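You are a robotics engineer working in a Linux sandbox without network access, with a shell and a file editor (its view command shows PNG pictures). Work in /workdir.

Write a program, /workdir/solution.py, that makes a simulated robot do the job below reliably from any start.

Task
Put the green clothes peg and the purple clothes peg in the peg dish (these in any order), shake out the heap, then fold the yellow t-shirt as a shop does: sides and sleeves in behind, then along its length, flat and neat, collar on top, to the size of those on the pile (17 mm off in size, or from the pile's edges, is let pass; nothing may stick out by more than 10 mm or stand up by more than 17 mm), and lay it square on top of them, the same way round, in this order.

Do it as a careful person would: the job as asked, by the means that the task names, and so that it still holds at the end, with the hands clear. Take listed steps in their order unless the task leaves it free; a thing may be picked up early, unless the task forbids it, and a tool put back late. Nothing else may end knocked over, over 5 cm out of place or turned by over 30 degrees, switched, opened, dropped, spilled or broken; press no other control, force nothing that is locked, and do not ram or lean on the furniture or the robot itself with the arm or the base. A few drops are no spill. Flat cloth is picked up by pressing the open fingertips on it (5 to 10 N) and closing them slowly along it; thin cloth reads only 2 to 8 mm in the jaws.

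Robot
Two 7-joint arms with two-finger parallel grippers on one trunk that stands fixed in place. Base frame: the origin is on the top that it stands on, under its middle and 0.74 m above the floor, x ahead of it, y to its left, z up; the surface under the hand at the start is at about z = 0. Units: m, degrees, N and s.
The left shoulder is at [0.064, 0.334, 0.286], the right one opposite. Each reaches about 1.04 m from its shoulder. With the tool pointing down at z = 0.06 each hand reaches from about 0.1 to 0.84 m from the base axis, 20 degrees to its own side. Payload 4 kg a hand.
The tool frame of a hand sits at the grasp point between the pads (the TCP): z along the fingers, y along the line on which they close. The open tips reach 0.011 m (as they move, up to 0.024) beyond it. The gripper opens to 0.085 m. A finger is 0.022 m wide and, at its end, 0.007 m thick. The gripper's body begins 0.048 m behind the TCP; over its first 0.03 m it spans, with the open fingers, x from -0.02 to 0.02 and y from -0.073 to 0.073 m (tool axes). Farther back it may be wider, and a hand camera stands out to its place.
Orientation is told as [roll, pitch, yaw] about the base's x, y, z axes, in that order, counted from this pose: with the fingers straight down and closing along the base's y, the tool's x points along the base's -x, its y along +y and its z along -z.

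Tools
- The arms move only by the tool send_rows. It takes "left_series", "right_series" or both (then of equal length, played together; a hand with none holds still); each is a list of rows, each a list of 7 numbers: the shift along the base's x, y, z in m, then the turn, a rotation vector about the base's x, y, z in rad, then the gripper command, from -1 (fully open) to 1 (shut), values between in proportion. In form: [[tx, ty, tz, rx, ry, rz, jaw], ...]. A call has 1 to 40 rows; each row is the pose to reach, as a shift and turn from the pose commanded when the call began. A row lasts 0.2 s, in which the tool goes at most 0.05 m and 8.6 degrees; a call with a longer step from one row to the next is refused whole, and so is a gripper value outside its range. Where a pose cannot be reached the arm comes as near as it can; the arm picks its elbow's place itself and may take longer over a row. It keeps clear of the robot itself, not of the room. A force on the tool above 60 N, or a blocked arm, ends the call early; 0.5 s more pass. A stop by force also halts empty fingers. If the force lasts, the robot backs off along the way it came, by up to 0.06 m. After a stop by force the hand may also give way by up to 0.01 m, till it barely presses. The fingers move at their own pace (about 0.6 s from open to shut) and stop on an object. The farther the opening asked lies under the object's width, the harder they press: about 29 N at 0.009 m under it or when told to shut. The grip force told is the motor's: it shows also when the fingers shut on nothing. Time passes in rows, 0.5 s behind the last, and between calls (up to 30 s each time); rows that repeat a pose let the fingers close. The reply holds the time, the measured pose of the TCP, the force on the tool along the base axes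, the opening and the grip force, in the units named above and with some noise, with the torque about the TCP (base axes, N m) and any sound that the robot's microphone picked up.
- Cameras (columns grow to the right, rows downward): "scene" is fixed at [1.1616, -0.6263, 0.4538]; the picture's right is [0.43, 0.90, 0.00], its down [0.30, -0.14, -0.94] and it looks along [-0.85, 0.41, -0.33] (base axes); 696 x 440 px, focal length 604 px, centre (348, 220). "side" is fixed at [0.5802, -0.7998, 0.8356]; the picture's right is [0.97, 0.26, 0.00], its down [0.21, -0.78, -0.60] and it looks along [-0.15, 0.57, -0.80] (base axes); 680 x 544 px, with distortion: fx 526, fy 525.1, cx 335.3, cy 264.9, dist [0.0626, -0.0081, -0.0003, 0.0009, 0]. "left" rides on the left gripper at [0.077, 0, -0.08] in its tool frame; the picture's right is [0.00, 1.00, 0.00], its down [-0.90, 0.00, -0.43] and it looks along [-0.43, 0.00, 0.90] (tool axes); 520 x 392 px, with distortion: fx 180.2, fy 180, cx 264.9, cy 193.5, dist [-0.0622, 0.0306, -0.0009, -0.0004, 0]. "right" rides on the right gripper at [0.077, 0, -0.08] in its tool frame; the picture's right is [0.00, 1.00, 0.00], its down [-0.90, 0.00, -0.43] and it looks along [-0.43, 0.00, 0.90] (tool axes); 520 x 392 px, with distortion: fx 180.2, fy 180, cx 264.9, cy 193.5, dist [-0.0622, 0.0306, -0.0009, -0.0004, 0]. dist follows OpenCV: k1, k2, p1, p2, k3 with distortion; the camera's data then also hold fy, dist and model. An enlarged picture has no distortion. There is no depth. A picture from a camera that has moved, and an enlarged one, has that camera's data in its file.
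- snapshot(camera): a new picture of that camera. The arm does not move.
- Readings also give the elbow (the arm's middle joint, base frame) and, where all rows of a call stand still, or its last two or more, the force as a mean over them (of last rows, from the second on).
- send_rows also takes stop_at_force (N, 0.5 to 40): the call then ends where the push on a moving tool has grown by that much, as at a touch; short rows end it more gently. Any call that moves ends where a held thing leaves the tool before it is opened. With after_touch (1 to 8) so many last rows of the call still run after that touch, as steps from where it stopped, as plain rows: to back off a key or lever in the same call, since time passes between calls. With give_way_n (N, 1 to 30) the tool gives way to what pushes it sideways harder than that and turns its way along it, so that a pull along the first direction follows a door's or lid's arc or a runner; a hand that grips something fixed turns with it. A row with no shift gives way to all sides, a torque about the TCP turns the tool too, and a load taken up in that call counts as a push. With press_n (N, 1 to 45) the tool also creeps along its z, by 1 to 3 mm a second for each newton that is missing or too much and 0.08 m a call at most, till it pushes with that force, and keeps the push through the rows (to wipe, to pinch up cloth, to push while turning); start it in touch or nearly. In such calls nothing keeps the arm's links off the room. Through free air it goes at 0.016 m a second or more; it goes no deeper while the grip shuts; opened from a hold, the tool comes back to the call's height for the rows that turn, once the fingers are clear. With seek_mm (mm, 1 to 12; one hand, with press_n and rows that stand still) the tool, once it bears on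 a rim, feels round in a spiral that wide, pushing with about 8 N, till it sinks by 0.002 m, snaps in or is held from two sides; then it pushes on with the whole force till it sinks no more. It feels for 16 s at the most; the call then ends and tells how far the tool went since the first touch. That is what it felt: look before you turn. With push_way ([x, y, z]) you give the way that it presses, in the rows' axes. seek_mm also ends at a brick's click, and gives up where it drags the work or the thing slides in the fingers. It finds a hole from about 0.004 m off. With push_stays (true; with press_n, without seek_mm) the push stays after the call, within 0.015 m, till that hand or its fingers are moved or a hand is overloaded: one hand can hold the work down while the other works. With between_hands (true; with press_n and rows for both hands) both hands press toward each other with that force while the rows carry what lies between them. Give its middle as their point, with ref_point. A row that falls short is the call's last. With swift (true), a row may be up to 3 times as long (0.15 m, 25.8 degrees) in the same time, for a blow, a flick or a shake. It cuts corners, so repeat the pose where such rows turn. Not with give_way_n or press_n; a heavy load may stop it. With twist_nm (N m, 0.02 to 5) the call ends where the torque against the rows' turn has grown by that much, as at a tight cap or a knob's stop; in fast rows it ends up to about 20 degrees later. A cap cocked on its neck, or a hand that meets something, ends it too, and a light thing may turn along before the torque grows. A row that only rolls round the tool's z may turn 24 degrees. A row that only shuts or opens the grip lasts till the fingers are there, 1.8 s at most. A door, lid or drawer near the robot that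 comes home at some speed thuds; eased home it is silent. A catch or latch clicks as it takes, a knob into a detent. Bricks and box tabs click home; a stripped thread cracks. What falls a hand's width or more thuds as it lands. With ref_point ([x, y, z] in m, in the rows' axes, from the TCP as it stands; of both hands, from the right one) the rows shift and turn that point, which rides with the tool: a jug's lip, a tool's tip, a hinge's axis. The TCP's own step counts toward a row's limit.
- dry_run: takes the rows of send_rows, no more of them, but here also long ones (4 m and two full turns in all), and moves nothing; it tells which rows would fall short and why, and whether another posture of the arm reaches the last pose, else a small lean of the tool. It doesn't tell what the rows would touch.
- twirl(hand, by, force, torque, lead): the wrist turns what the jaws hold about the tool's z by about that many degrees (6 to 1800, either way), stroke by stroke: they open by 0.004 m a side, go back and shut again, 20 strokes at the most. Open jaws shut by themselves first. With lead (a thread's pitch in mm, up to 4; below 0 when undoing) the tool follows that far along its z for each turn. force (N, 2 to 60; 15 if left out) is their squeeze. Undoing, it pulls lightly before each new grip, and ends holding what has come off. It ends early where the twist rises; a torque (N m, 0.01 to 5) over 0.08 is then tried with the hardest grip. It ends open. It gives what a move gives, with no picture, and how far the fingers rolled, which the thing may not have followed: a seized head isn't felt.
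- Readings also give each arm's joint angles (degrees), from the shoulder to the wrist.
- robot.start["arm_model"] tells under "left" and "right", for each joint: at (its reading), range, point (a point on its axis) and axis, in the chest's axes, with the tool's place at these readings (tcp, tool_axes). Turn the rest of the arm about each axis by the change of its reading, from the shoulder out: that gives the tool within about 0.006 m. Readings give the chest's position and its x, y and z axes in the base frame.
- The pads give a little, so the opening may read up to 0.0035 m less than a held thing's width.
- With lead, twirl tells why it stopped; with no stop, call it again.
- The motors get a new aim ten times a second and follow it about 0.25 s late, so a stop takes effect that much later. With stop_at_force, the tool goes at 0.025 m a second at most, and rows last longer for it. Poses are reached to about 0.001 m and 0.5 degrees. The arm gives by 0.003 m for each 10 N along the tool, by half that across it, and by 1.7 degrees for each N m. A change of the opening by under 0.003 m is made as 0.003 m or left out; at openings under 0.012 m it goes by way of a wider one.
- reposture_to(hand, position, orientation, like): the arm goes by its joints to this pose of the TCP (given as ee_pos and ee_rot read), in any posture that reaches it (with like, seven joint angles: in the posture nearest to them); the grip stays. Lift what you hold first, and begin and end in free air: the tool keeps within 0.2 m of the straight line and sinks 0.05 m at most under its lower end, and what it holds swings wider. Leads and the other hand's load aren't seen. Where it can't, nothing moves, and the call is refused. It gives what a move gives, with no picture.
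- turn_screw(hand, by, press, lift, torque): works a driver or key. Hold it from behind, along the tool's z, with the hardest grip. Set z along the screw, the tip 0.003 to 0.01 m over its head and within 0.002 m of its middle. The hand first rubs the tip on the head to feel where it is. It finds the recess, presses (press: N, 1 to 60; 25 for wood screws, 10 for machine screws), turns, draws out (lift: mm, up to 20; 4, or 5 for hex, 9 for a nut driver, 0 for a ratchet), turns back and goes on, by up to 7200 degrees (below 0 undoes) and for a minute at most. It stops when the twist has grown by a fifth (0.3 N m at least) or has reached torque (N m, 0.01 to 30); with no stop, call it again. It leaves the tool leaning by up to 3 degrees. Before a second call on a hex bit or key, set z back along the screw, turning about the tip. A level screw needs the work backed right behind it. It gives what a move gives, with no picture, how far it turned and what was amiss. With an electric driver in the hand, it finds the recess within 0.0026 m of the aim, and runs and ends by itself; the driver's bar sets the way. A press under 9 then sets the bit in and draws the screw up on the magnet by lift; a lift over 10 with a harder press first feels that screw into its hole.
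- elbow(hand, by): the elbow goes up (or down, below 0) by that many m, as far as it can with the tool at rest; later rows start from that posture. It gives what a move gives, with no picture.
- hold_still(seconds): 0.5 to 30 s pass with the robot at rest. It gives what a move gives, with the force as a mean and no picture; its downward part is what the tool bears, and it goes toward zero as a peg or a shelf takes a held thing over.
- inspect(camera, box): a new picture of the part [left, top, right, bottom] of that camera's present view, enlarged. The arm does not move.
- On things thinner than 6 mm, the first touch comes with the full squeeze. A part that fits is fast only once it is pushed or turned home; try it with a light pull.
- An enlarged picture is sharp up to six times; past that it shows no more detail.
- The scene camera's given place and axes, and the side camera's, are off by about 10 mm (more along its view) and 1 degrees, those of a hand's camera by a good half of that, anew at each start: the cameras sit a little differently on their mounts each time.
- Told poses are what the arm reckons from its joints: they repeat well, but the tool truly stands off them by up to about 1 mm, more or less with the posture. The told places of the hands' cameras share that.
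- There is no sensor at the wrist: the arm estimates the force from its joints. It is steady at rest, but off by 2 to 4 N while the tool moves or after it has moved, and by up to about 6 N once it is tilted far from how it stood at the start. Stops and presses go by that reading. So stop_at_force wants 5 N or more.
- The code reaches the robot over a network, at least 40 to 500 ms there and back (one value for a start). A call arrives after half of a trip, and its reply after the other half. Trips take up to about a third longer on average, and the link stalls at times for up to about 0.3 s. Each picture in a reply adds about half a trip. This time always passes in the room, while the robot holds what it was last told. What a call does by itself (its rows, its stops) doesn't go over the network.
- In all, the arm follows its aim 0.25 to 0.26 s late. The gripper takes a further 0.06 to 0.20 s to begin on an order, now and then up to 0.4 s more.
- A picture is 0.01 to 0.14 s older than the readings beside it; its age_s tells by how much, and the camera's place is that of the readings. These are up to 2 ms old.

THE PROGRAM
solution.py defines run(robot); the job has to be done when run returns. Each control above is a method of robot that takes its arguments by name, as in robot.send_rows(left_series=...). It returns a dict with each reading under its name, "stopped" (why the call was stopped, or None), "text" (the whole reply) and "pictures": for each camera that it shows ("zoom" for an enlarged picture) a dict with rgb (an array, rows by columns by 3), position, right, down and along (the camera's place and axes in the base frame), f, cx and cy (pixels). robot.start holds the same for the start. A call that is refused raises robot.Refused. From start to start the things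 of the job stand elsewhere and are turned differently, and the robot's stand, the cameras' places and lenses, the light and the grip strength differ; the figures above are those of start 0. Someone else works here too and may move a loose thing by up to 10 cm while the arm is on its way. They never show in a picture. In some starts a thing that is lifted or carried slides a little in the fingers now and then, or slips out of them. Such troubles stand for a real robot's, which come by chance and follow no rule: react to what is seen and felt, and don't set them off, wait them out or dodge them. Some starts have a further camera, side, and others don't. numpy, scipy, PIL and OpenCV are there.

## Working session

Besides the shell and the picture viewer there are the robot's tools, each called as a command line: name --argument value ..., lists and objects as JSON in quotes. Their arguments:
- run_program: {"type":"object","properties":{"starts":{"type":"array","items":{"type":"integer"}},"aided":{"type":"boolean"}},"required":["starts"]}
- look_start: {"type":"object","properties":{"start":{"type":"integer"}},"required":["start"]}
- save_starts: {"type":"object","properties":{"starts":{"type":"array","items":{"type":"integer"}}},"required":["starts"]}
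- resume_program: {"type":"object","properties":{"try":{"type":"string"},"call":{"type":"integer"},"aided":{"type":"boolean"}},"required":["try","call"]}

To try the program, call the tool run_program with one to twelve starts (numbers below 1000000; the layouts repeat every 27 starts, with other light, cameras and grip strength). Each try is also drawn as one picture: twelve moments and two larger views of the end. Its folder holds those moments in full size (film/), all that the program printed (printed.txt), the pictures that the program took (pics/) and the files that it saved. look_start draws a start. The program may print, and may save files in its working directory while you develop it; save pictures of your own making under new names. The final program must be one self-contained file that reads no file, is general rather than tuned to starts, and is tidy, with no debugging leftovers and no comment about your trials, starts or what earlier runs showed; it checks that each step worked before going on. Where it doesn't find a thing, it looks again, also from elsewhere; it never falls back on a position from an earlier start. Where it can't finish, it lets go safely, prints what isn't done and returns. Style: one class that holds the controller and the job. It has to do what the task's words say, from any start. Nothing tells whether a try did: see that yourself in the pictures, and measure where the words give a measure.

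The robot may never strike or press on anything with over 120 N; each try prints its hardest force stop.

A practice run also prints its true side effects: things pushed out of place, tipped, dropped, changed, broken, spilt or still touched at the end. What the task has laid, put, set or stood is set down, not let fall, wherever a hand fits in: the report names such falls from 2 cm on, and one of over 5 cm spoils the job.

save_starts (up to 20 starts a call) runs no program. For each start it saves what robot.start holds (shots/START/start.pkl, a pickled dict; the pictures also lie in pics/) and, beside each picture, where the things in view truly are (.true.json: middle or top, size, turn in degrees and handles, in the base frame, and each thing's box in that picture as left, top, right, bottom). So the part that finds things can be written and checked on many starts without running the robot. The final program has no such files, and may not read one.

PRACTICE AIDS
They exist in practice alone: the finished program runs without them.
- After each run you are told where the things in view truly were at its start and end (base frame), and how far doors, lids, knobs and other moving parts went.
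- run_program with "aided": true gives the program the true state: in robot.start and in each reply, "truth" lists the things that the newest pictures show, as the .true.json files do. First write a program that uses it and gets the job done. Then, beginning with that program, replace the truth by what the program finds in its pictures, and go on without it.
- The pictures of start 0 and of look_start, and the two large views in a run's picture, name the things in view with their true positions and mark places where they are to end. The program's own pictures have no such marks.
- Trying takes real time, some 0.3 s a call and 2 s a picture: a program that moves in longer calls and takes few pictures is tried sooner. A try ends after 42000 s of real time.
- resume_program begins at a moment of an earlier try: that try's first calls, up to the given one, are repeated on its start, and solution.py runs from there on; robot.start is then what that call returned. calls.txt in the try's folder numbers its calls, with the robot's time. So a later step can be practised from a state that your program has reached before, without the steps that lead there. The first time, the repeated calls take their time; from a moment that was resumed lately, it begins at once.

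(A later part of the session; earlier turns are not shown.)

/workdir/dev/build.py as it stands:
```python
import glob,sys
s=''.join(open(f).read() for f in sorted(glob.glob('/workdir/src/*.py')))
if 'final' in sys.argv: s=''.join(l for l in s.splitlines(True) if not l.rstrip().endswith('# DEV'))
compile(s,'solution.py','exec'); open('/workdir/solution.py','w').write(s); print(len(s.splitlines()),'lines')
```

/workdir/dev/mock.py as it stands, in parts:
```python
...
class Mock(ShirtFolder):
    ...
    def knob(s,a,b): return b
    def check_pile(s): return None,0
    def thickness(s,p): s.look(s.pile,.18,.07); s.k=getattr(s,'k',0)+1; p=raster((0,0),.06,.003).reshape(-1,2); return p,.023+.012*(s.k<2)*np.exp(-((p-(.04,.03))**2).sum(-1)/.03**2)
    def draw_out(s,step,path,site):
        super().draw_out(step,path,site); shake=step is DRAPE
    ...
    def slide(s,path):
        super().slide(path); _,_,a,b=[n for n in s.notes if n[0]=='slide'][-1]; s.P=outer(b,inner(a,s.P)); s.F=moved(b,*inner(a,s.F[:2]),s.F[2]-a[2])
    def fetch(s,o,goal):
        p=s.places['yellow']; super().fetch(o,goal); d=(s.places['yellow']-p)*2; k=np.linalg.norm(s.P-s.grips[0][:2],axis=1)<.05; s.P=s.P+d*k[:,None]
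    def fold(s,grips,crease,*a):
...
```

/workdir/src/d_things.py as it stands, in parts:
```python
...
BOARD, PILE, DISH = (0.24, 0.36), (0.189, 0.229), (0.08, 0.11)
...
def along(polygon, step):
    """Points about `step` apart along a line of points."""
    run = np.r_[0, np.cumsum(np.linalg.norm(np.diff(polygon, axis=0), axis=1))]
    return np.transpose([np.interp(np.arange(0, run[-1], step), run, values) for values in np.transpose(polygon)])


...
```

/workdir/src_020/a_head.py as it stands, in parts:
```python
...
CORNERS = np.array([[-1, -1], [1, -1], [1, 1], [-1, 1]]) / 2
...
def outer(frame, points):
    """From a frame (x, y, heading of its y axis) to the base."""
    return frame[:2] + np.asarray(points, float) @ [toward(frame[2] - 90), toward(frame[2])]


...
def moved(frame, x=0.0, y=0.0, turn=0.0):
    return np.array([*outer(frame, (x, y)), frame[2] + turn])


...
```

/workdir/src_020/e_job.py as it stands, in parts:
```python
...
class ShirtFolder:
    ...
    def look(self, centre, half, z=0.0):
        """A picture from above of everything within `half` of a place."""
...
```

```bash
cd /workdir/dev && python3 - <<'E'
s=open('mock.py').read()
s=s.replace("    def check_pile(s): return None,0\n","""    def check_pile(s):
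        s.look(s.pile,.18,.07); s.c=getattr(s,'c',0)+1; f=moved(s.pile,.012,-.005,-6) if s.c==1 else s.pile; return outer(f,along(CORNERS[[0,1,2,3,0]]*PILE,.002)),f
""").replace("        super().slide(path); _","        super().slide(path)\n        if hasattr(s,'c'): return\n        _")
open('mock.py','w').write(s)
E
OMP_NUM_THREADS=1 timeout 570 python3 mock.py 2 8 19 20 10 18 7 9 2>&1 | cut -c1-420
```

```text
The shirt lies on the pile, its edges within 0 mm of the others and flat to 0 mm.
2 134 ok 94s T186 S[(0.76, -135), (1.03, 150), (1.37, -30)] | lay 1.2 A-135 | lay 1.1 A-135 | e-0.0 | fold 0.1 | e-0.0 | fold 0.1 | e-0.0 | fold 0.5 | e1.0 | Z 2.5 | go!19/27 l41 r0 o0
The shirt lies on the pile, its edges within 0 mm of the others and flat to 0 mm.
8 45 ok 118s T213 S[(2.26, -45), (2.46, 45), (2.81, -150)] | lay 4.7 A-60 | fetch 0.2 | lay 1.3 A-45 | lay 2.9 A-45 | e0.3 | fold 0.5 | e0.4 | fold 0.6 | e0.2 | fold 0.7 | e1.5 | SLIDE 1.3 none | Z 2.7
The shirt lies on the pile, its edges within 0 mm of the others and flat to 0 mm.
19 134 ok 130s T213 S[(2.67, 150), (3.25, -30), (3.33, -135)] | lay 1.2 A-135 | lay 3.9 A120 | e0.7 | fold 0.1 | e15.1 | SLIDE 2.0 105mm 30deg | e-0.1 | fold 0.0 | e0.2 | fold 0.9 | release!5/6 l6 r15 o4 | release!0/5 l6 r15 o4 | e12.3 | SLIDE 1.2 44mm 30deg | e0.9 | Z 2.4
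The shirt lies on the pile, its edges within 0 mm of the others and flat to 0 mm.
20 134 ok 154s T217 S[(2.71, 150), (3.04, -135), (3.37, 120)] | lay 0.8 A-135 | lay 3.8 A120 | e0.7 | fold 0.2 | e13.8 | SLIDE 1.9 103mm 30deg | e-0.1 | fold 0.0 | e0.1 | fold 0.7 | release!4/5 l11 r12 o1 | release!0/5 l11 r12 o1 | e102.9 | SLIDE 1.3 93mm 90deg | e0.5 | Z 2.0
The shirt lies on the pile, its edges within 0 mm of the others and flat to 0 mm.
10 0 ok 100s T199 S[(1.52, -150), (2.6, 45), (2.61, -105)] | lay 1.3 A-90 | lay 2.0 A-150 | e-0.1 | fold 0.0 | e1.7 | SLIDE 0.7 82mm 15deg | e-0.0 | fold 0.1 | e0.0 | fold 0.6 | e0.2 | Z 1.7
The shirt lies on the pile, its edges within 0 mm of the others and flat to 0 mm.
18 0 ok 95s T199 S[(1.47, -150), (2.62, -165), (2.66, 45)] | lay 1.2 A-90 | lay 1.9 A-150 | e-0.1 | fold 0.0 | e1.5 | SLIDE 0.6 61mm 0deg | e0.1 | fold 0.2 | e0.1 | fold 0.6 | e0.3 | Z 1.8
The shirt lies on the pile, its edges within 0 mm of the others and flat to 0 mm.
7 90 ok 70s T201 S[(4.96, 30), (5.33, 165), (5.45, -150)] | lay 0.8 A0 | lay 6.6 A30 | e0.4 | fold 0.1 | e8.3 | SLIDE 2.4 69mm 0deg | e0.3 | fold 0.1 | e0.8 | fold 1.3 | e0.8 | Z 2.3
The shirt lies on the pile, its edges within 0 mm of the others and flat to 0 mm.
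9 0 ok 67s T201 S[(2.69, -180), (3.88, 45), (3.97, 165)] | lay 2.0 A-90 | lay 4.8 A-150 | e0.8 | fold 0.1 | e12.0 | SLIDE 1.0 60mm 15deg | e0.2 | fold 0.3 | e0.3 | fold 0.9 | e0.1 | Z 1.6 | release!6/9 l0 r21 o1
```

```bash
cd /workdir && cp -r src src_024 && python3 dev/build.py && wc -l solution.py src/*.py && ls runs 2>/dev/null | tail -5; ls
```

```text
1643 lines
  1643 solution.py
    59 src/a_head.py
   195 src/b_arms.py
   204 src/c_vision.py
   247 src/d_things.py
   357 src/e_job.py
   480 src/f_cloth.py
    44 src/y_dev.py
    57 src/z_run.py
  3286 total
020_start51
020_start75
021_start50
022_start50
023_start50
dev
pics
runs
shots
solution.py
src
src_012
src_013
src_014
src_015
src_016
src_017
src_019
src_020
src_024
start0
view
```

```bash
cd /workdir && cat src/f_cloth.py
```

```text
    # ------------------------------------------------------------ cloth in the hands

    def top_at(self, grip, gap, margin=0.003):
        """The height of what lies under the cloth where fingers so far open come down on a grip."""
        fingers = outer(grip, along(np.array([0, -gap / 2]) + CORNERS[[0, 1, 2, 3, 0]] * (0.022, gap + 0.016), 0.01))
        knuckles = outer(grip, np.array([0, -gap / 2]) + CORNERS * (0.03, gap + 0.06))
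        if box_distance(self.pile, PILE, np.vstack([fingers, knuckles])).min() < margin:
            return PILE_TOP
        return BOARD_TOP if box_distance(self.board, BOARD, fingers).min() < margin else 0.0

    def above(self, p, z):
        """The pose with its fingertips at height z over what lies under the cloth there."""
        return resting(p, z + self.top_at(np.array([*(p[:2] + toward(p[5] + 90) * p[6] / 2), p[5] + 90]), p[6]))

    def cleared(self, grips, inset=INSET):
        """The grips, moved into the cloth till the fingers stand on the counter and clear of the board."""
        return [next((shifted for shifted in (moved(grip, 0, y) for y in np.arange(0, 0.06, 0.002))
                      if self.on_counter(shifted[:2]) and not self.top_at(shifted, inset + 0.01, 0.006)), grip) for grip in grips]

    def holds_cloth(self, hands):
        return all(self.reading[hand + '_finger_gap'] > 0.0009 for hand in hands)

    def lies_as_seen(self, hand, grip, outline):
        """Whether the hand above a grip sees the cloth's edge where the outline has it."""
        cells = raster(grip, 0.09, 0.001)
        colour, seen = self.view(self.picture(hand), cells, self.top_at(grip, INSET) + 0.005)
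        cloth = closed(opened(tinted(colour, 'yellow'), 2), 4)
        off = ndimage.distance_transform_edt(cloth) + ndimage.distance_transform_edt(~cloth)
        near = outline[np.linalg.norm(outline - outer(grip, (0, -0.02)), axis=1) < 0.035]
        column, row = np.int32((near - cells[0, 0]) * 1000).T
        off = off[row, column][seen[row, column]]
        self.say('edge', hand, len(off), np.median(off) if len(off) else None)  # DEV
        return len(off) < 5 or np.median(off) < 11

    def pinch(self, path, grips, outline, inset=INSET, tilt=0):
        """Takes the cloth at the start of a path: the outer finger, lower by `tilt`, gathers its edge against the inner one."""
        own = {hand: min(grips, key=lambda grip: np.linalg.norm(grip[:2] - p[:2])) for hand, p in path[0].items()}
        gap = inset + 0.01
        start = ease({hand: changed(p, xy=outer(own[hand], (0, -gap / 3)), lean=toward(own[hand][2]) * tilt)
                      for hand, p in path[0].items()}, True)[1]

        def jaws(opening, up):
            return {hand: resting(changed(p, xy=outer(own[hand], (0, -opening / 2 - 0.001)), gap=opening),
                                  self.top_at(own[hand], gap) + up)
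                    for hand, p in start.items()}

        self.home()
        if not (self.approach([jaws(gap, 0)] + path[1:], 0.08, gap)
                and all(self.lies_as_seen(hand, grip, outline) for hand, grip in own.items())):
            return False
        if self.move([ease(jaws(gap, 0.03))[1]]) and self.move([jaws(gap, 0)] * 2, 0.012):
            self.move([jaws(gap * part, 0) for part in (0.7, 0.4, 0.15, 0, 0)])
            if self.holds_cloth(own):
                return True
        self.move([jaws(gap, 0.006)] * 2 + [jaws(gap, 0.06)], 0.03)
        return False

    def release(self, hands, way, z, wipe=0.01, gap=0.024):
        """Opens the fingers, strokes the edge that they held toward the heading `way`, presses it down to z and rises."""
        apart, level = {}, {}
        for hand in hands:
            p = self.at[hand]
            out = np.r_[toward(way + wrap(2 * (p[5] + 90 - way)) / 2), 0]
            apart[hand] = resting(changed(p, out * gap / 2, gap=gap), p[2])
            level[hand] = changed(apart[hand], out * wipe, lean=(0, 0))
        level = ease(level, True)[1]
        down = {hand: self.above(p, z) for hand, p in level.items()}
        level = {hand: changed(p, z=max(p[2], down[hand][2])) for hand, p in level.items()}
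        self.move([apart, apart, level, down], 0.02, persist=1)
        self.move([ease(self.shifted(hands, (0, 0, rise)))[1] for rise in (0.03, 0.08)], 0.03, persist=1)

    # ------------------------------------------------------------ seeing the shirt

    def shirt_in(self, picture, z):
        """The shirt's outline, its hem if that shows, and whether its print shows. None unless it is all in view."""
        cells = raster(self.places['yellow'], 0.42, 0.001)
        colour, seen = self.view(picture, cells, z)
        yellow = largest(closed(opened(tinted(colour, 'yellow') & self.on_counter(cells, -0.1), 3), 4))
        if yellow.sum() < 8000:
            return None
        hull = cv2.fillConvexPoly(np.zeros(seen.shape, 'u1'), cv2.convexHull(cv2.findNonZero(np.uint8(yellow))), 1) > 0
        printed = opened((tinted(colour, 'green') | tinted(colour, 'blue') | tinted(colour, 'red')) & hull
                         & ((box_distance(self.board, BOARD, cells) > 0.01) | (z > PILE_TOP)), 2)
        mask = ndimage.binary_fill_holes(largest(closed(yellow | printed, 4)))
        self.places['yellow'] = np.array(cv2.minEnclosingCircle(np.float32(cells[mask]))[0])
        if (ndimage.binary_dilation(mask, iterations=3) & ~seen).any():
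            return None
        outline = outline_of(mask, cells)
        self.dev_view(colour, cells, outline); self.last = picture  # DEV
        return outline, find_hem(outline, colour, cells), (printed & mask).sum() > 100

    def see_shirt(self, half, z=0.005):
        if 'yellow' in self.places and box_distance(self.pile, PILE, self.places['yellow']) < 0:
            z = PILE_TOP + 0.02
        return self.find('yellow', half, z, lambda picture: self.shirt_in(picture, z))

    def misfit(self, outline, shirt, edge):
        """How far from the outline the points of an edge lie that are not beyond the counter."""
        points = outer(shirt, edge)
        return np.abs(depth_in(outline, points[self.on_counter(points)]))

    def follow(self, shirt, edge):
        """Looks at the shirt, which should lie about in this frame and have this edge. Gives its outline and its frame."""
        self.places['yellow'] = outer(shirt, (edge.min(0) + edge.max(0)) / 2)
        outline = self.see_shirt(*((0.18, 0.012) if edge is PACKET else (0.28, 0.005)))[0]
        body = body_of(edge)
        shirt = fit_edges(outline, shirt, body[self.on_counter(outer(shirt, body))])
        self.dev_frame(shirt, edge); self.say('follow', shirt, np.percentile(self.misfit(outline, shirt, body), (50, 90, 100)), np.int32(sides_of(outline, shirt, edge[:, 1].min() + 0.02, 0.39)[::2].T * 1000).tolist()); self.keep()  # DEV
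        return outline, shirt

    # ------------------------------------------------------------ finding room for the shirt

    def clearance(self, points):
        """How far points on the counter are from the board and from the robot's feet."""
        return np.min([box_distance(self.board, BOARD, points), *(np.linalg.norm(points - foot, axis=-1) - 0.05 for foot in FEET)], 0)

    def crowding(self, step, origins, angle):
        """A cost for the room that the shirt and the fingers lack in a step, for frames at these origins and one heading."""
        area = raster((0, 0.22), 0.24, 0.04).reshape(-1, 2)
        area = np.vstack([step.edge[::3], area[depth_in(step.edge, area) > 0.015]])
        fingers = np.vstack([outer(np.array(grip), CORNERS * (0.022, 0.046) - (0, 0.016)) for grip in step.grips])
        area, fingers = (origins[:, None] + outer(np.array([0, 0, angle]), points) for points in (area, fingers))
        margin = np.minimum(self.clearance(fingers), 0.008 - box_distance(self.counter, self.counter_size, fingers)).min(1)
        cost = np.interp(self.clearance(area).min(1), [-0.2, -0.01, 0.012], [20, 1.1, 0]) + np.interp(margin, [-1, 0.004, 0.024], [150, 0.7, 0])
        weight, allowed = (500, 0) if step is DOUBLE or step is STACK else (160, 0.012)
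        cost += weight * np.maximum(box_distance(self.counter, self.counter_size, area) - allowed, 0).mean(1)
        if step is DRAPE:   # the doubled chest weighs enough to pull the shirt off the counter
            chest = origins[:, None] + outer(np.array([0, 0, angle]), [(x, -0.04) for x in (-0.16, -0.05, 0.05, 0.16)])
            cost += 200 * np.maximum(box_distance(self.counter, self.counter_size, chest), 0).mean(1)
        if step.hang:       # the hands pass along two lines, which have to keep away from the robot's feet
            lines = [(side * step.hang[0] / 2, y) for side in (-1, 1) for y in np.arange(-0.03, step.hang[1] + 0.05, 0.03)]
            lines = origins[:, None] + outer(np.array([0, 0, angle]), lines)
            cost += 40 * np.maximum(0.125 - np.linalg.norm(lines[:, :, None] - FEET, axis=-1).min((1, 2)), 0)
        return cost

    def rough_effort(self, step, origins, angle):
        """A quick guess at `effort`, for frames at these origins and one heading."""
        grips = [moved(np.array([0, 0, angle]), *grip) for grip in step.grips]
        inward = (grips[1] - grips[0])[:2]
        lean = unit(inward) * 14 * (np.linalg.norm(inward) < 0.2)
        pair = np.array([pose(outer(grip, (0, -0.015)), 0, grip[2], 0, lean * side) for grip, side in zip(grips, (1, -1))])
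        pairs = pair + np.c_[origins, np.zeros((len(origins), 5))][:, None]
        cost = self.crowding(step, origins, angle) + 20 * handiness(pairs)
        if step is LAY:
            cost += 5 * handiness(pairs + [*toward(angle) * LENGTH, 0.42, 0, 0, 0, 0])
        return cost

    def effort(self, step, shirt):
        """How hard a step is with the shirt in this frame: 0 where it is easy."""
        grips, outward = [moved(shirt, *grip) for grip in step.grips], 0
        if step is LAY:
            cost = share([track[5::2] for track in lay_tracks(grips, moved(shirt, 0, INSET), *LAY.hang)], firm=())[0]
        else:
            cost, path = self.plan_stack(grips) if step is STACK else share([track[::2] for track in fold_tracks(grips, outer(shirt, step.crease))])
            outward = sum(max(-p[3:5] @ toward(grips[0][2]), 0) for p in path[0].values())
        return cost - step.usual + outward / 8 + self.crowding(step, shirt[None, :2], shirt[2])[0]

    def total_effort(self, steps, shirt, limit=np.inf):
        """The effort of the first step, and of each later one or of sliding the shirt for it. Counts up to a limit."""
        cost = self.effort(steps[0], shirt)
        for step in steps[1:]:
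            if cost < limit:
                crowded = self.crowding(step, shirt[None, :2], shirt[2])[0] > SLIDE
                cost += SLIDE if crowded else min(self.effort(step, shirt), SLIDE)
        return cost

    def places_for(self, steps, near=None):
        """For each heading the frame that promises best for these steps, with a rough cost and the cost of sliding it there."""
        middle, found = steps[0].edge.mean(0), []
        radius, most = np.linalg.norm(steps[0].edge - middle, axis=1).max(), 180 if near is None else 150 if steps[0] is STACK else 60
        centres = raster((0.4, 0), 0.45, 0.0125).reshape(-1, 2)
        centres = centres[(self.clearance(centres) > 0.09) & self.on_counter(centres, 0.07) & (centres[:, 0] > 0.12)]
        away = np.linalg.norm(centres - ((0.38, 0) if near is None else outer(near, middle)), axis=1)
        for turn in range(-most, min(most + 1, 180), 15):
            angle = turn + (0 if near is None else near[2])
            origins = centres - outer(np.array([0, 0, angle]), middle)
            travel = away / 3 if near is None else (away + radius * np.radians(abs(turn))) / 0.3
            few = np.argsort(self.crowding(steps[0], origins, angle) + travel)[:400:2]
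            cost = self.rough_effort(steps[0], origins[few], angle) + travel[few]
            few, cost = few[np.argsort(cost)[:60]], np.sort(cost)[:60]
            cost += sum(np.minimum(self.rough_effort(step, origins[few], angle), SLIDE) for step in steps[1:])
            k = few[cost.argmin()]
            found.append((cost.min(), travel[k], np.array([*origins[k], angle])))
        return sorted(found, key=lambda place: place[0])

    def plan_sites(self):
        """Notes where the shirt could be laid to be folded, and where it could first be drawn out, with their costs."""
        self.sites = []
        places = [(rough, site, steps) for steps in ([LAY] + steps_from(first) for first in (-1, 1))
                  for rough, _, site in self.places_for(steps)]
        for rough, site, steps in sorted(places, key=lambda place: place[0])[:24]:
            limit = min([found[0] for found in self.sites] + [12]) + 2.5
            if not any(np.allclose(site, found[1]) for found in self.sites):
                cost = self.total_effort(steps, site, limit)
                self.sites += [(cost, site)] * bool(cost < limit)
        self.sites.sort(key=lambda found: found[0])
        self.drapes = [(rough + min(cost - self.sites[0][0] + (wrap(site[2] - drape[2]) / 80) ** 2 for cost, site in self.sites), drape)
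                       for rough, _, drape in self.places_for([DRAPE])]
        self.say('sites', [(round(c, 2), s.round(3).tolist()) for c, s in self.sites])  # DEV

    def plan_slide(self, edge, shirt, goal, floor=0.0):
        """Cost and path for sliding the shirt from its frame to another."""
        frames = slide_frames(edge, shirt, goal)
        room = [self.clearance(outer(frame, edge)).min() for frame in frames]
        cost, path = share(slide_tracks(edge, frames, floor), firm=range(len(frames)) if edge is PACKET else ())
        return cost / 2 + 50 * max(min(room[0], 0.008) - min(room), 0), path

    def slide(self, path):
        """Presses the fingertips on the shirt and takes it along a path."""
        (z, gap), *_ = (p[[2, 6]] for p in path[0].values())
        path = [{hand: resting(p, z) for hand, p in poses.items()} for poses in path]
        self.home()
        if self.approach(path, 0.07, gap) and self.move(path[:1], 0.015):
            self.move(path, 0.012)
        self.move([ease(self.shifted(path[0], z=z + 0.08))[1]], 0.02)

    def make_room(self, steps, outline, shirt, failures):
        """Slides the shirt on if the first of these steps is hard here, or has failed here. Gives its outline and its frame."""
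        for _ in range(3):
            here = self.effort(steps[0], shirt) + 0.6 * failures
            self.say('effort', here, self.crowding(steps[0], shirt[None, :2], shirt[2]))  # DEV
            if here < SLIDE:
                break
            best = self.total_effort(steps, shirt) + 0.6 * failures - 0.2, None, None
            for rough, travel, goal in self.places_for(steps, shirt)[:12]:
                cost = travel + self.total_effort(steps, goal, best[0] - travel)
                if cost < best[0] and travel > 0.08:
                    more, path = self.plan_slide(steps[0].edge, shirt, goal)
< truncated lines 230-245 >
...pes]
        best = 20, None, None, None
        for cost, grips, site in sorted(options, key=lambda option: option[0]):
            cost += 3 * sum(np.allclose(site, other) for other in shunned)
            if cost < min(best[0], 12):
                more, path = share(lay_tracks(grips, site, *step.hang))
                best = min(best, (cost + more, path, grips, site), key=lambda found: found[0])
        self.say('lay', best[0], best[2], best[3])  # DEV
        if best[1] and ease({hand: changed(p, lean=(0, 0)) for hand, p in best[1][0].items()}, True)[0] < 1.2:
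            return best[1:]
        return None, None, None

    def draw_out(self, step, path, site):
        """Lifts the pinched shirt, pulls it taut, shakes it if it was crumpled and draws it out. False if the arms got stuck."""
        lifted = self.move(path[1:4], 0.04, persist=1) and self.holds_cloth(HANDS)
        across = unit(path[3]['left'][:2] - path[3]['right'][:2])

        def apart(poses, span):
            middle = (poses['left'][:2] + poses['right'][:2]) / 2
            poses = {hand: changed(poses[hand], xy=middle + across * side * span / 2, lean=(0, 0)) for hand, side in zip(HANDS, (1, -1))}
            return ease({hand: changed(p, z=max(p[2], self.above(p, 0.005)[2])) for hand, p in poses.items()})[1]

        if lifted:
            self.move([apart(path[3], step.hang[0] + 0.012)], 0.02, stop_at_force=5)
        span = np.linalg.norm(self.at['left'][:2] - self.at['right'][:2]) - 0.012
        self.say('span', span + 0.012)  # DEV
        top = apart(path[3], span)
        self.move([top])
        if lifted and (step is DRAPE or not self.shaken):
            down = {hand: changed(p, (*-toward(site[2]) * 0.04, -0.07)) for hand, p in top.items()}
            self.move([down, top] * 3 + [top] * 2, swift=True)
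            self.shaken = True
        self.dev_shot(top['left'][:3] / 2 + top['right'][:3] / 2 - [0, 0, 0.22], 0.65)  # DEV
        laid = self.move([apart(poses, span) for poses in path[5:-1]], 0.035, persist=2)
        self.release(HANDS, site[2] + 180, 0.004, 0.025)
        self.places['yellow'] = outer(site, (0, 0.45 * step.hang[1]))
        return laid

    def fetch(self, outline, goal):
        """Pulls the shirt with one hand a stretch toward a place where both hands reach it."""
        tip = outline[np.linalg.norm(outline - goal, axis=1).argmin()]
        grip = min(self.cleared(tip_grips(outline)), key=lambda grip: np.linalg.norm(grip[:2] - tip))
        way = unit(goal - grip[:2]) * np.clip(np.linalg.norm(goal - grip[:2]), 0.08, 0.2)
        cost, path = share([[pose(grip[:2] + way * k, z, grip[2]) for k, z in ((0, 0), (0.2, 0.03), (1, 0.03), (1, 0.005))]])
        self.say('fetch', cost, grip, way)  # DEV
        if cost < 3 and self.pinch(path, [grip], outline, INSET + 0.004):
            self.move(path[1:], 0.03, persist=1)
            self.release(path[0], grip[2] + 180, 0.004, 0.025)
            self.places['yellow'] = self.places['yellow'] + way / 2

    def spread(self):
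        """Shakes the shirt out and lays it flat, face down. Gives its outline and its frame."""
        goal, done, shunned, held, misses = outer(self.sites[0][1], (0, LENGTH / 2)), [], [], [], 0
        for attempt in range(12):
            outline, hem, face_up = self.see_shirt(0.3 if attempt else 0.2)
            shirt, slack = fit_shirt(outline), min(0.013 + 0.003 * done.count('hem'), 0.022)
            off, sleeves = self.misfit(outline, shirt, body_of(SHIRT)), self.misfit(outline, shirt, SHIRT).max()
            self.say('shirt', shirt, 'body', np.percentile(off, (50, 90, 100)), 'sleeves', sleeves, 'hem', hem is not None, 'up', face_up, sorted(DEBUG)[:2]); DEBUG.clear()  # DEV
            self.dev_frame(shirt, SHIRT); self.keep()  # DEV
            flat = np.percentile(off, 90) < slack and off.max() < 2.5 * slack
            if flat and not face_up and sleeves < 0.09:
                return outline, shirt
            if np.percentile(off, 70) < 0.02:
                hem = stretch_between(outline, *outer(shirt, [(-HEM / 2, 0), (HEM / 2, 0)]))
            holds = [(DRAPE, tip_grips(outline, misses // 2 + rank, held), INSET + 0.004) for rank in range(4)]
            worn = misses > 2 or (done[-2:] == ['hem', 'hem'] and not flat)
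            if (done or self.shaken) and hem is not None and len(hem) > 100 and not worn:
                holds.insert(0, (LAY, hem_grips(outline, hem)[::-1 if face_up else 1], INSET))
            for step, grips, inset in holds[:1 if np.linalg.norm(outline.mean(0) - goal) > 0.2 else None]:
                path, grips, site = self.plan_lay(step, self.cleared(grips, inset), shunned)
                if path and self.pinch(path, grips, outline, inset):
                    shunned += [site] * (not self.draw_out(step, path, site))
                    done.append('hem' if step is LAY else 'tips')
                    held, misses = [p[:2] for p in self.at.values()], -1
                if path:
                    misses += 1
                    break
            else:
                self.fetch(outline, goal)
        raise RuntimeError('the shirt does not lie flat')

    # ------------------------------------------------------------ folding it

    def fold(self, grips, crease, outline, tilt, z):
        """Pinches the cloth, carries it over a crease and lets it go. False if it could not be taken."""
        cost, path = share(fold_tracks(grips, crease))
        self.say('fold', cost, grips)  # DEV
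        if cost > 4 or not self.pinch(path, grips, outline, 0.022, tilt):
            return False
        self.move(path[1:], 0.035, persist=1)
        self.release(path[0], grips[0][2], z)
        return True

    def expect(self, outline, shirt, edge, slack, name):
        if np.percentile(self.misfit(outline, shirt, body_of(edge)), 85) > slack:
            raise RuntimeError(f'the shirt is out of shape after folding {name}')

    def fold_side(self, steps, outline, shirt):
        """Folds one side and its sleeve in. Gives the new outline and frame."""
        side, second = np.sign(steps[0].crease[0]), steps[1] is DOUBLE

        def unfolded():
            return [grip for grip in self.cleared(side_grips(outline, shirt, side)) if side * inner(shirt, grip[:2])[0] > CREASE + 0.008]

        for failures in range(5):
            outline, shirt = self.make_room(steps, outline, shirt, failures)
            other = np.median(sides_of(outline, shirt, 0.03, 0.38)[:, int(side < 0)]) if second else -side * CREASE
            line = side * (CREASE - 0.001) + np.clip(other + side * CREASE, -0.008, 0.008)
            self.say('side', side, line)  # DEV
            if unfolded():
                self.fold(unfolded(), outer(shirt, (line, 0)), outline, 0, 0.003 + 0.002 * second)
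                outline, shirt = self.follow(shirt, steps[1].edge)
            if not unfolded():
                self.expect(outline, shirt, steps[1].edge, 0.024, 'a side in')
                return outline, shirt
        raise RuntimeError('a side of the shirt cannot be folded in')

    def fold_length(self, outline, shirt):
        """Folds the hem up behind the collar. Gives the new outline and frame."""
        for failures in range(5):
            outline, shirt = self.make_room([DOUBLE, STACK], outline, shirt, failures)
            y = inner(shirt, outline)[:, 1]
            line = y.max() - (LENGTH - WAIST)
            self.say('strip', np.percentile(y, 4), y.max(), line)  # DEV
            if self.fold(self.cleared(end_grips(outline, shirt, DOUBLE, 0.022)), outer(shirt, (0, line)), outline, 3, 0.005):
                outline, shirt = self.follow(shirt, PACKET)
                self.say('folded', inner(shirt, outline).min(0), inner(shirt, outline).max(0))  # DEV
                if np.ptp(inner(shirt, outline)[:, 1]) < LENGTH - 0.03:
                    self.expect(outline, shirt, PACKET, 0.024, 'it along its length')
                    return outline, shirt
            outline, shirt = self.follow(shirt, DOUBLE.edge)
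        raise RuntimeError('the shirt cannot be folded along its length')

    # ------------------------------------------------------------ laying it on the pile

    def plan_stack(self, grips):
        """Cost and path of the easiest way to take the folded shirt by its fold and turn it over onto the pile."""
        goal, turn = outer(self.pile, (0, DEEP + 0.024 - PILE[1] / 2)), wrap(self.pile[2] + 180 - grips[0][2])
        return min((share(hang_tracks(grips, goal, way)) for way in turn + np.array([0, -360, 360]) if abs(way) < 210),
                   key=lambda found: found[0])

    def turn_over(self, path, shirt):
        """Carries the pinched shirt over the pile and lays it down. If a hand loses it or gets stuck, puts it back and gives False."""
        for start, end in (1, 2), (2, len(path) - 6), (len(path) - 6, len(path)):
            laying = end == len(path)
            if laying:
                self.raise_elbows(HANDS)
                self.rest(1.0)
                self.dev_shot(path[-6]['left'][:3] / 2 + path[-6]['right'][:3] / 2 - [0, 0, 0.1], 0.45)  # DEV
            self.move(path[start:end], 0.03 if laying else 0.035, persist=2)
            stuck = max(np.linalg.norm(self.at[hand][:3] - p[:3]) for hand, p in path[end - 1].items()) > (0.035 if laying else 0.08)
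            if stuck or not (laying or self.holds_cloth(HANDS)):
                reached = np.argmin([np.linalg.norm(poses['left'][:3] - self.at['left'][:3]) for poses in path])
                self.move(path[reached:0:-1] + [{hand: resting(p, 0.008) for hand, p in path[0].items()}], 0.035, persist=2)
                self.release(HANDS, shirt[2] + 180, 0.005)
                return False
        self.release(HANDS, self.pile[2] + 180, 0.004, 0.018)
        self.places['yellow'] = self.pile[:2]
        return True

    def stack(self, outline, shirt):
        """Lays the folded shirt on the pile, collar up."""
        self.find('blue', 0.24, PILE_TOP, self.measure_pile)
        for failures in range(5):
            outline, shirt = self.make_room([STACK], outline, shirt, failures)
            grips = end_grips(outline, moved(shirt, np.mean(np.percentile(inner(shirt, outline)[:, 0], (1, 99)))), STACK, DEEP)
            cost, path = self.plan_stack(grips)
            path = set_back(path)
            path[-1] = {hand: resting(p, PILE_TOP + 0.004) for hand, p in path[-1].items()}
            self.say('packet', shirt, np.ptp(inner(shirt, outline), axis=0), cost); self.keep()  # DEV
            if self.pinch(path, grips, outline, DEEP, 10) and self.turn_over(path, shirt):
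                return
            outline, shirt = self.follow(shirt, PACKET)
            self.expect(outline, shirt, PACKET, 0.024, 'it and lifting it')
        raise RuntimeError('the folded shirt cannot be taken up')

    def square_up(self, shirt):
        """Slides the shirt square onto the pile. The hand goes twice as far, as the upper layers give before all follow."""
        frames = (moved(frame, *-PACKET.mean(0)) for frame in (shirt, 2 * self.pile - shirt))
        self.slide(self.plan_slide(PACKET, *frames, PILE_TOP)[1])

    def pat(self, spots):
        """Presses the open fingertips on the shirt on the pile, with the hand over each of these spots in turn."""
        track = [pose(outer(self.pile, spot), PILE_TOP + z, self.pile[2], OPEN) for spot in spots for z in (0.05, 0.007)]
        path = [{hand: resting(p, p[2]) for hand, p in poses.items()} for poses in share([track], firm=range(len(track)))[1]]
        self.home()
        if self.approach(path, 0.04, OPEN):
            for up, down in zip(path[::2], path[1::2]):
                self.move([up, down, down], 0.025)  # DEV
                self.move([up], 0.025); continue  # DEV
                self.move([up, down, down, up], 0.025)

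    def check_pile(self):
        """Looks whether the shirt lies front up on the pile and has its size. Gives its outline and its frame."""
        outline, _, face_up = self.see_shirt(0.18)
        if not face_up or edges_off(self.pile, outline) > 0.045:
            raise RuntimeError('the shirt does not lie front up on the pile')
        shirt = straighten(self.pile, outline, (0.12, 0.82))[0]
        self.say('placed', np.int32(1000 * (np.r_[-inner(self.pile, outline).min(0), inner(self.pile, outline).max(0)] - np.tile(PILE, 2) / 2)), np.round(inner(self.pile, shirt[:2]) * 1000, 1), round(shirt[2] - self.pile[2], 1), np.int32(sides_of(outline, self.pile, -0.08, 0.06)[::2].T * 1000).tolist()); self.keep()  # DEV
        if edges_off(shirt, outline) > 0.014:
            raise RuntimeError('the folded shirt is not of the size of the others')
        return outline, shirt

    def thickness(self, outline):
        """Points well inside the shirt on the pile, and how high it stands there, from two pictures side by side."""
        pictures, cells = [self.look(self.pile, 0.18, PILE_TOP + 0.02)], raster(self.pile, 0.15, 0.001)
        hand = pictures[0]['hand']
        beside = np.array([changed(self.at[hand], shift * tool_axes(self.at[hand])[:, 1]) for shift in (-0.07, 0.07)])
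        self.move([{hand: beside[arm_model(hand, beside)[0].argmin()]}])
        pictures.append(self.picture(hand, raster(self.pile, 0.18, 0.002), PILE_TOP + 0.02))
        __import__('pickle').dump((pictures, self.fix[hand], outline, self.pile, 0.08), open(f"stereo_{self.reading['time']:06.1f}.pkl", 'wb'))  # DEV
        height = relief(pictures, self.fix[hand], cells, PILE_TOP + np.arange(0, 0.055, 0.001))[::3, ::3].ravel() - PILE_TOP
        points = cells[::3, ::3].reshape(-1, 2)
        inside = depth_in(outline, points) > 0.029
        return inner(self.pile, points[inside]), height[inside]

    def settle(self):
        """Pats the shirt on the pile flat, slides it square if it lies askew, and pats each hump that is left."""
        for slides_left in 2, 1, 0:
            self.pat(LAYERED)
            outline, shirt = self.check_pile()
            if not slides_left or edges_off(self.pile, outline) < max(0.0115, edges_off(shirt, outline) + 0.004):
                break
            self.square_up(shirt)
        for pats_left in 2, 1, 0:
            points, height = self.thickness(outline)
            spots = [(x, y - np.copysign(OPEN / 2, y)) for x, y in humps(points, height, THICK)]
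            self.say('thick', np.median(height), height.max(), np.round(spots, 3).tolist())  # DEV
            if not (spots and pats_left):
                break
            self.pat(spots)
            outline, _ = self.check_pile()
        off, proud = edges_off(self.pile, outline), np.percentile(height, 98) - np.median(height)
        if off > 0.021 or proud > 0.017:
            raise RuntimeError('the shirt does not lie square and flat on the pile')
        print(f'The shirt lies on the pile, its edges within {1000 * off:.0f} mm of the others and flat to {1000 * proud:.0f} mm.')
```

run_program --starts '[172,72,61,58,36,101]'

```text
start 172: the program ran to its end; ended at 472 s after 266 calls; force stops 0; side effects: none; picture: runs/024_start172/film.png
truly, at the start (base frame, m): green clothes peg middle [0.476, -0.322, 0.018], turned 125.0 degrees; peg dish top [0.642, -0.307, 0.016], turned -179.0 degrees; purple clothes peg middle [0.54, -0.31, 0.021], turned 1.0 degrees; yellow t-shirt middle [0.54, 0.216, 0.032], its own corners (two of the hem, then the upper outer ends) [[0.563, 0.139, 0.001], [0.539, 0.208, 0.001], [0.625, 0.286, 0.001], [0.478, 0.144, 0.001]], the middle of its top edge [0.544, 0.303, 0.005], 21% lying open; folded blue t-shirt middle [0.583, -0.127, 0.043], turned 2.0 degrees; peg dish middle [0.642, -0.307, 0.027], turned 1.0 degrees; laundry board middle [0.582, -0.179, 0.006], turned 1.0 degrees; folded red t-shirt middle [0.58, -0.118, 0.022], turned 1.0 degrees
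truly, at the end (base frame, m): green clothes peg middle [0.64, -0.325, 0.022], turned 25.0 degrees; peg dish top [0.641, -0.306, 0.016], turned -178.0 degrees; purple clothes peg middle [0.64, -0.29, 0.025], turned -89.0 degrees; yellow t-shirt middle [0.578, -0.138, 0.065], its own corners (two of the hem, then the upper outer ends) [[0.522, -0.033, 0.056], [0.638, -0.048, 0.055], [0.552, -0.134, 0.067], [0.631, -0.116, 0.068]], the middle of its top edge [0.558, -0.018, 0.055], 28% lying open; folded blue t-shirt middle [0.583, -0.127, 0.043], turned 2.0 degrees; laundry board middle [0.582, -0.179, 0.006], turned 1.0 degrees; peg dish middle [0.641, -0.306, 0.027], turned 2.0 degrees; folded red t-shirt middle [0.58, -0.118, 0.022], turned 1.0 degrees
The shirt lies on the pile, its edges within 6 mm of the others and flat to 7 mm.
took 5210 s ....................................................................................................................................................................................................................................................................................................................................................................................................................................................................................................................................................................................................................................................................................................................................................................................................................................................................................................................................................................................................................................................................................................................................................................................................................................................................................................................................................

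start 72: the program ran to its end; ended at 499 s after 254 calls; force stops 0; side effects: none; picture: runs/024_start72/film.png
truly, at the start (base frame, m): green clothes peg middle [0.464, -0.325, 0.018], turned 51.0 degrees; peg dish top [0.622, -0.319, 0.016], turned 179.0 degrees; purple clothes peg middle [0.52, -0.317, 0.021], turned -1.0 degrees; yellow t-shirt middle [0.516, 0.234, 0.032], its own corners (two of the hem, then the upper outer ends) [[0.528, 0.155, 0.001], [0.513, 0.227, 0.001], [0.609, 0.292, 0.001], [0.444, 0.172, 0.001]], the middle of its top edge [0.53, 0.32, 0.005], 20% lying open; peg dish middle [0.622, -0.319, 0.027], turned -1.0 degrees; folded blue t-shirt middle [0.57, -0.136, 0.043], turned 0.0 degrees; laundry board middle [0.567, -0.188, 0.006], turned -1.0 degrees; folded red t-shirt middle [0.57, -0.129, 0.022], turned -2.0 degrees
truly, at the end (base frame, m): green clothes peg middle [0.622, -0.335, 0.022], turned 13.0 degrees; peg dish top [0.622, -0.317, 0.016], turned 179.0 degrees; purple clothes peg middle [0.624, -0.302, 0.025], turned -90.0 degrees; yellow t-shirt middle [0.569, -0.151, 0.066], its own corners (two of the hem, then the upper outer ends) [[0.516, -0.067, 0.055], [0.613, -0.057, 0.057], [0.549, -0.098, 0.061], [0.591, -0.142, 0.058]], the middle of its top edge [0.57, -0.023, 0.055], 29% lying open; folded blue t-shirt middle [0.57, -0.137, 0.043], turned 0.0 degrees; peg dish middle [0.622, -0.317, 0.027], turned -1.0 degrees; laundry board middle [0.567, -0.188, 0.006], turned -1.0 degrees; folded red t-shirt middle [0.57, -0.129, 0.022], turned -2.0 degrees
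The shirt lies on the pile, its edges within 5 mm of the others and flat to 6 mm.
took 5637 s ....................................................................................................................................................................................................................................................................................................................................................................................................................................................................................................................................................................................................................................................................................................................................................................................................................................................................................................................................................................................................................................................................................................................................................................................................................................................................................................................................................

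start 61: the program ran to its end; ended at 486 s after 277 calls; force stops 0; side effects: none; picture: runs/024_start61/film.png
truly, at the start (base frame, m): green clothes peg middle [0.285, -0.321, 0.018], turned 142.0 degrees; peg dish top [0.458, -0.322, 0.016], turned 175.0 degrees; purple clothes peg middle [0.356, -0.314, 0.021], turned -5.0 degrees; yellow t-shirt middle [0.302, 0.253, 0.032], its own corners (two of the hem, then the upper outer ends) [[0.296, 0.174, 0.001], [0.298, 0.247, 0.001], [0.407, 0.288, 0.001], [0.218, 0.209, 0.001]], the middle of its top edge [0.337, 0.333, 0.005], 21% lying open; peg dish middle [0.458, -0.322, 0.027], turned -5.0 degrees; folded blue t-shirt middle [0.417, -0.137, 0.043], turned -4.0 degrees; laundry board middle [0.411, -0.188, 0.006], turned -5.0 degrees; folded red t-shirt middle [0.42, -0.13, 0.022], turned -5.0 degrees
truly, at the end (base frame, m): green clothes peg middle [0.457, -0.3, 0.022], turned 61.0 degrees; peg dish top [0.458, -0.32, 0.016], turned 176.0 degrees; purple clothes peg middle [0.456, -0.333, 0.025], turned -93.0 degrees; yellow t-shirt middle [0.413, -0.153, 0.065], its own corners (two of the hem, then the upper outer ends) [[0.358, -0.052, 0.055], [0.459, -0.062, 0.059], [0.373, -0.147, 0.064], [0.459, -0.121, 0.069]], the middle of its top edge [0.433, -0.032, 0.055], 29% lying open; peg dish middle [0.458, -0.32, 0.027], turned -4.0 degrees; folded blue t-shirt middle [0.417, -0.137, 0.043], turned -4.0 degrees; laundry board middle [0.411, -0.188, 0.006], turned -5.0 degrees; folded red t-shirt middle [0.42, -0.13, 0.022], turned -5.0 degrees
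The shirt lies on the pile, its edges within 6 mm of the others and flat to 6 mm.
took 5342 s ....................................................................................................................................................................................................................................................................................................................................................................................................................................................................................................................................................................................................................................................................................................................................................................................................................................................................................................................................................................................................................................................................................................................................................................................................................................................................................................................................................

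start 58: the program ran to its end; ended at 515 s after 281 calls; force stops 0; side effects: none; picture: runs/024_start58/film.png
truly, at the start (base frame, m): green clothes peg middle [0.551, 0.18, 0.021], turned 44.0 degrees; peg dish top [0.662, 0.253, 0.016], turned 43.0 degrees; purple clothes peg middle [0.587, 0.215, 0.021], turned 44.0 degrees; yellow t-shirt middle [0.213, 0.629, 0.032], its own corners (two of the hem, then the upper outer ends) [[0.256, 0.563, 0.001], [0.214, 0.622, 0.001], [0.274, 0.721, 0.001], [0.174, 0.543, 0.001]], the middle of its top edge [0.191, 0.714, 0.005], 21% lying open; folded blue t-shirt middle [0.494, 0.378, 0.043], turned 45.0 degrees; folded red t-shirt middle [0.488, 0.382, 0.022], turned 44.0 degrees; laundry board middle [0.528, 0.339, 0.006], turned 44.0 degrees; peg dish middle [0.662, 0.253, 0.027], turned -137.0 degrees
truly, at the end (base frame, m): green clothes peg middle [0.673, 0.242, 0.025], turned 135.0 degrees; peg dish top [0.661, 0.255, 0.016], turned 43.0 degrees; purple clothes peg middle [0.651, 0.266, 0.025], turned 133.0 degrees; yellow t-shirt middle [0.506, 0.366, 0.064], its own corners (two of the hem, then the upper outer ends) [[0.4, 0.415, 0.055], [0.477, 0.473, 0.058], [0.442, 0.348, 0.071], [0.529, 0.416, 0.063]], the middle of its top edge [0.432, 0.457, 0.055], 28% lying open; folded blue t-shirt middle [0.494, 0.378, 0.043], turned 45.0 degrees; folded red t-shirt middle [0.488, 0.382, 0.022], turned 44.0 degrees; laundry board middle [0.528, 0.339, 0.006], turned 44.0 degrees; peg dish middle [0.661, 0.255, 0.027], turned -137.0 degrees
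The shirt lies on the pile, its edges within 8 mm of the others and flat to 4 mm.
took 5582 s ....................................................................................................................................................................................................................................................................................................................................................................................................................................................................................................................................................................................................................................................................................................................................................................................................................................................................................................................................................................................................................................................................................................................................................................................................................................................................................................................................................

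start 36: the program ran to its end; ended at 543 s after 304 calls; force stops 0; side effects: none; picture: runs/024_start36/film.png
truly, at the start (base frame, m): green clothes peg middle [0.394, -0.302, 0.021], turned 1.0 degrees; peg dish top [0.546, -0.3, 0.016], turned -179.0 degrees; purple clothes peg middle [0.444, -0.301, 0.021], turned 1.0 degrees; yellow t-shirt middle [0.475, 0.26, 0.032], its own corners (two of the hem, then the upper outer ends) [[0.455, 0.184, 0.001], [0.47, 0.255, 0.001], [0.584, 0.277, 0.001], [0.385, 0.232, 0.001]], the middle of its top edge [0.523, 0.333, 0.005], 21% lying open; peg dish middle [0.546, -0.3, 0.027], turned 1.0 degrees; folded blue t-shirt middle [0.488, -0.119, 0.043], turned 2.0 degrees; laundry board middle [0.487, -0.171, 0.006], turned 1.0 degrees; folded red t-shirt middle [0.486, -0.111, 0.022], turned 0.0 degrees
truly, at the end (base frame, m): green clothes peg middle [0.546, -0.316, 0.025], turned -88.0 degrees; peg dish top [0.546, -0.3, 0.016], turned -179.0 degrees; purple clothes peg middle [0.546, -0.286, 0.025], turned 89.0 degrees; yellow t-shirt middle [0.484, -0.132, 0.065], its own corners (two of the hem, then the upper outer ends) [[0.424, -0.038, 0.055], [0.532, -0.048, 0.055], [0.436, -0.11, 0.069], [0.527, -0.105, 0.068]], the middle of its top edge [0.474, -0.008, 0.055], 28% lying open; peg dish middle [0.546, -0.3, 0.027], turned 1.0 degrees; folded blue t-shirt middle [0.488, -0.119, 0.043], turned 2.0 degrees; laundry board middle [0.487, -0.171, 0.006], turned 1.0 degrees; folded red t-shirt middle [0.486, -0.111, 0.022], turned 0.0 degrees
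The shirt lies on the pile, its edges within 6 mm of the others and flat to 7 mm.
took 5633 s ....................................................................................................................................................................................................................................................................................................................................................................................................................................................................................................................................................................................................................................................................................................................................................................................................................................................................................................................................................................................................................................................................................................................................................................................................................................................................................................................................................

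start 101: the program ran to its end; ended at 573 s after 320 calls; force stops 0; side effects: none; picture: runs/024_start101/film.png
truly, at the start (base frame, m): green clothes peg middle [0.097, -0.642, 0.018], turned -66.0 degrees; peg dish top [0.212, -0.704, 0.016], turned 144.0 degrees; purple clothes peg middle [0.154, -0.649, 0.018], turned 129.0 degrees; yellow t-shirt middle [0.544, -0.288, 0.032], its own corners (two of the hem, then the upper outer ends) [[0.49, -0.346, 0.001], [0.537, -0.29, 0.001], [0.648, -0.327, 0.001], [0.452, -0.269, 0.001]], the middle of its top edge [0.622, -0.248, 0.005], 21% lying open; peg dish middle [0.212, -0.704, 0.027], turned -36.0 degrees; laundry board middle [0.243, -0.566, 0.006], turned -36.0 degrees; folded blue t-shirt middle [0.275, -0.525, 0.043], turned -35.0 degrees; folded red t-shirt middle [0.275, -0.513, 0.022], turned -37.0 degrees
truly, at the end (base frame, m): green clothes peg middle [0.224, -0.687, 0.022], turned 36.0 degrees; peg dish top [0.211, -0.704, 0.016], turned 146.0 degrees; purple clothes peg middle [0.203, -0.714, 0.022], turned -153.0 degrees; yellow t-shirt middle [0.257, -0.54, 0.065], its own corners (two of the hem, then the upper outer ends) [[0.269, -0.451, 0.059], [0.344, -0.501, 0.058], [0.266, -0.484, 0.065], [0.309, -0.563, 0.067]], the middle of its top edge [0.321, -0.427, 0.055], 29% lying open; folded blue t-shirt middle [0.275, -0.525, 0.043], turned -35.0 degrees; folded red t-shirt middle [0.275, -0.513, 0.022], turned -37.0 degrees
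The shirt lies on the pile, its edges within 10 mm of the others and flat to 11 mm.
took 6123 s ....................................................................................................................................................................................................................................................................................................................................................................................................................................................................................................................................................................................................................................................................................................................................................................................................................................................................................................................................................................................................................................................................................................................................................................................................................................................................................................................................................
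```

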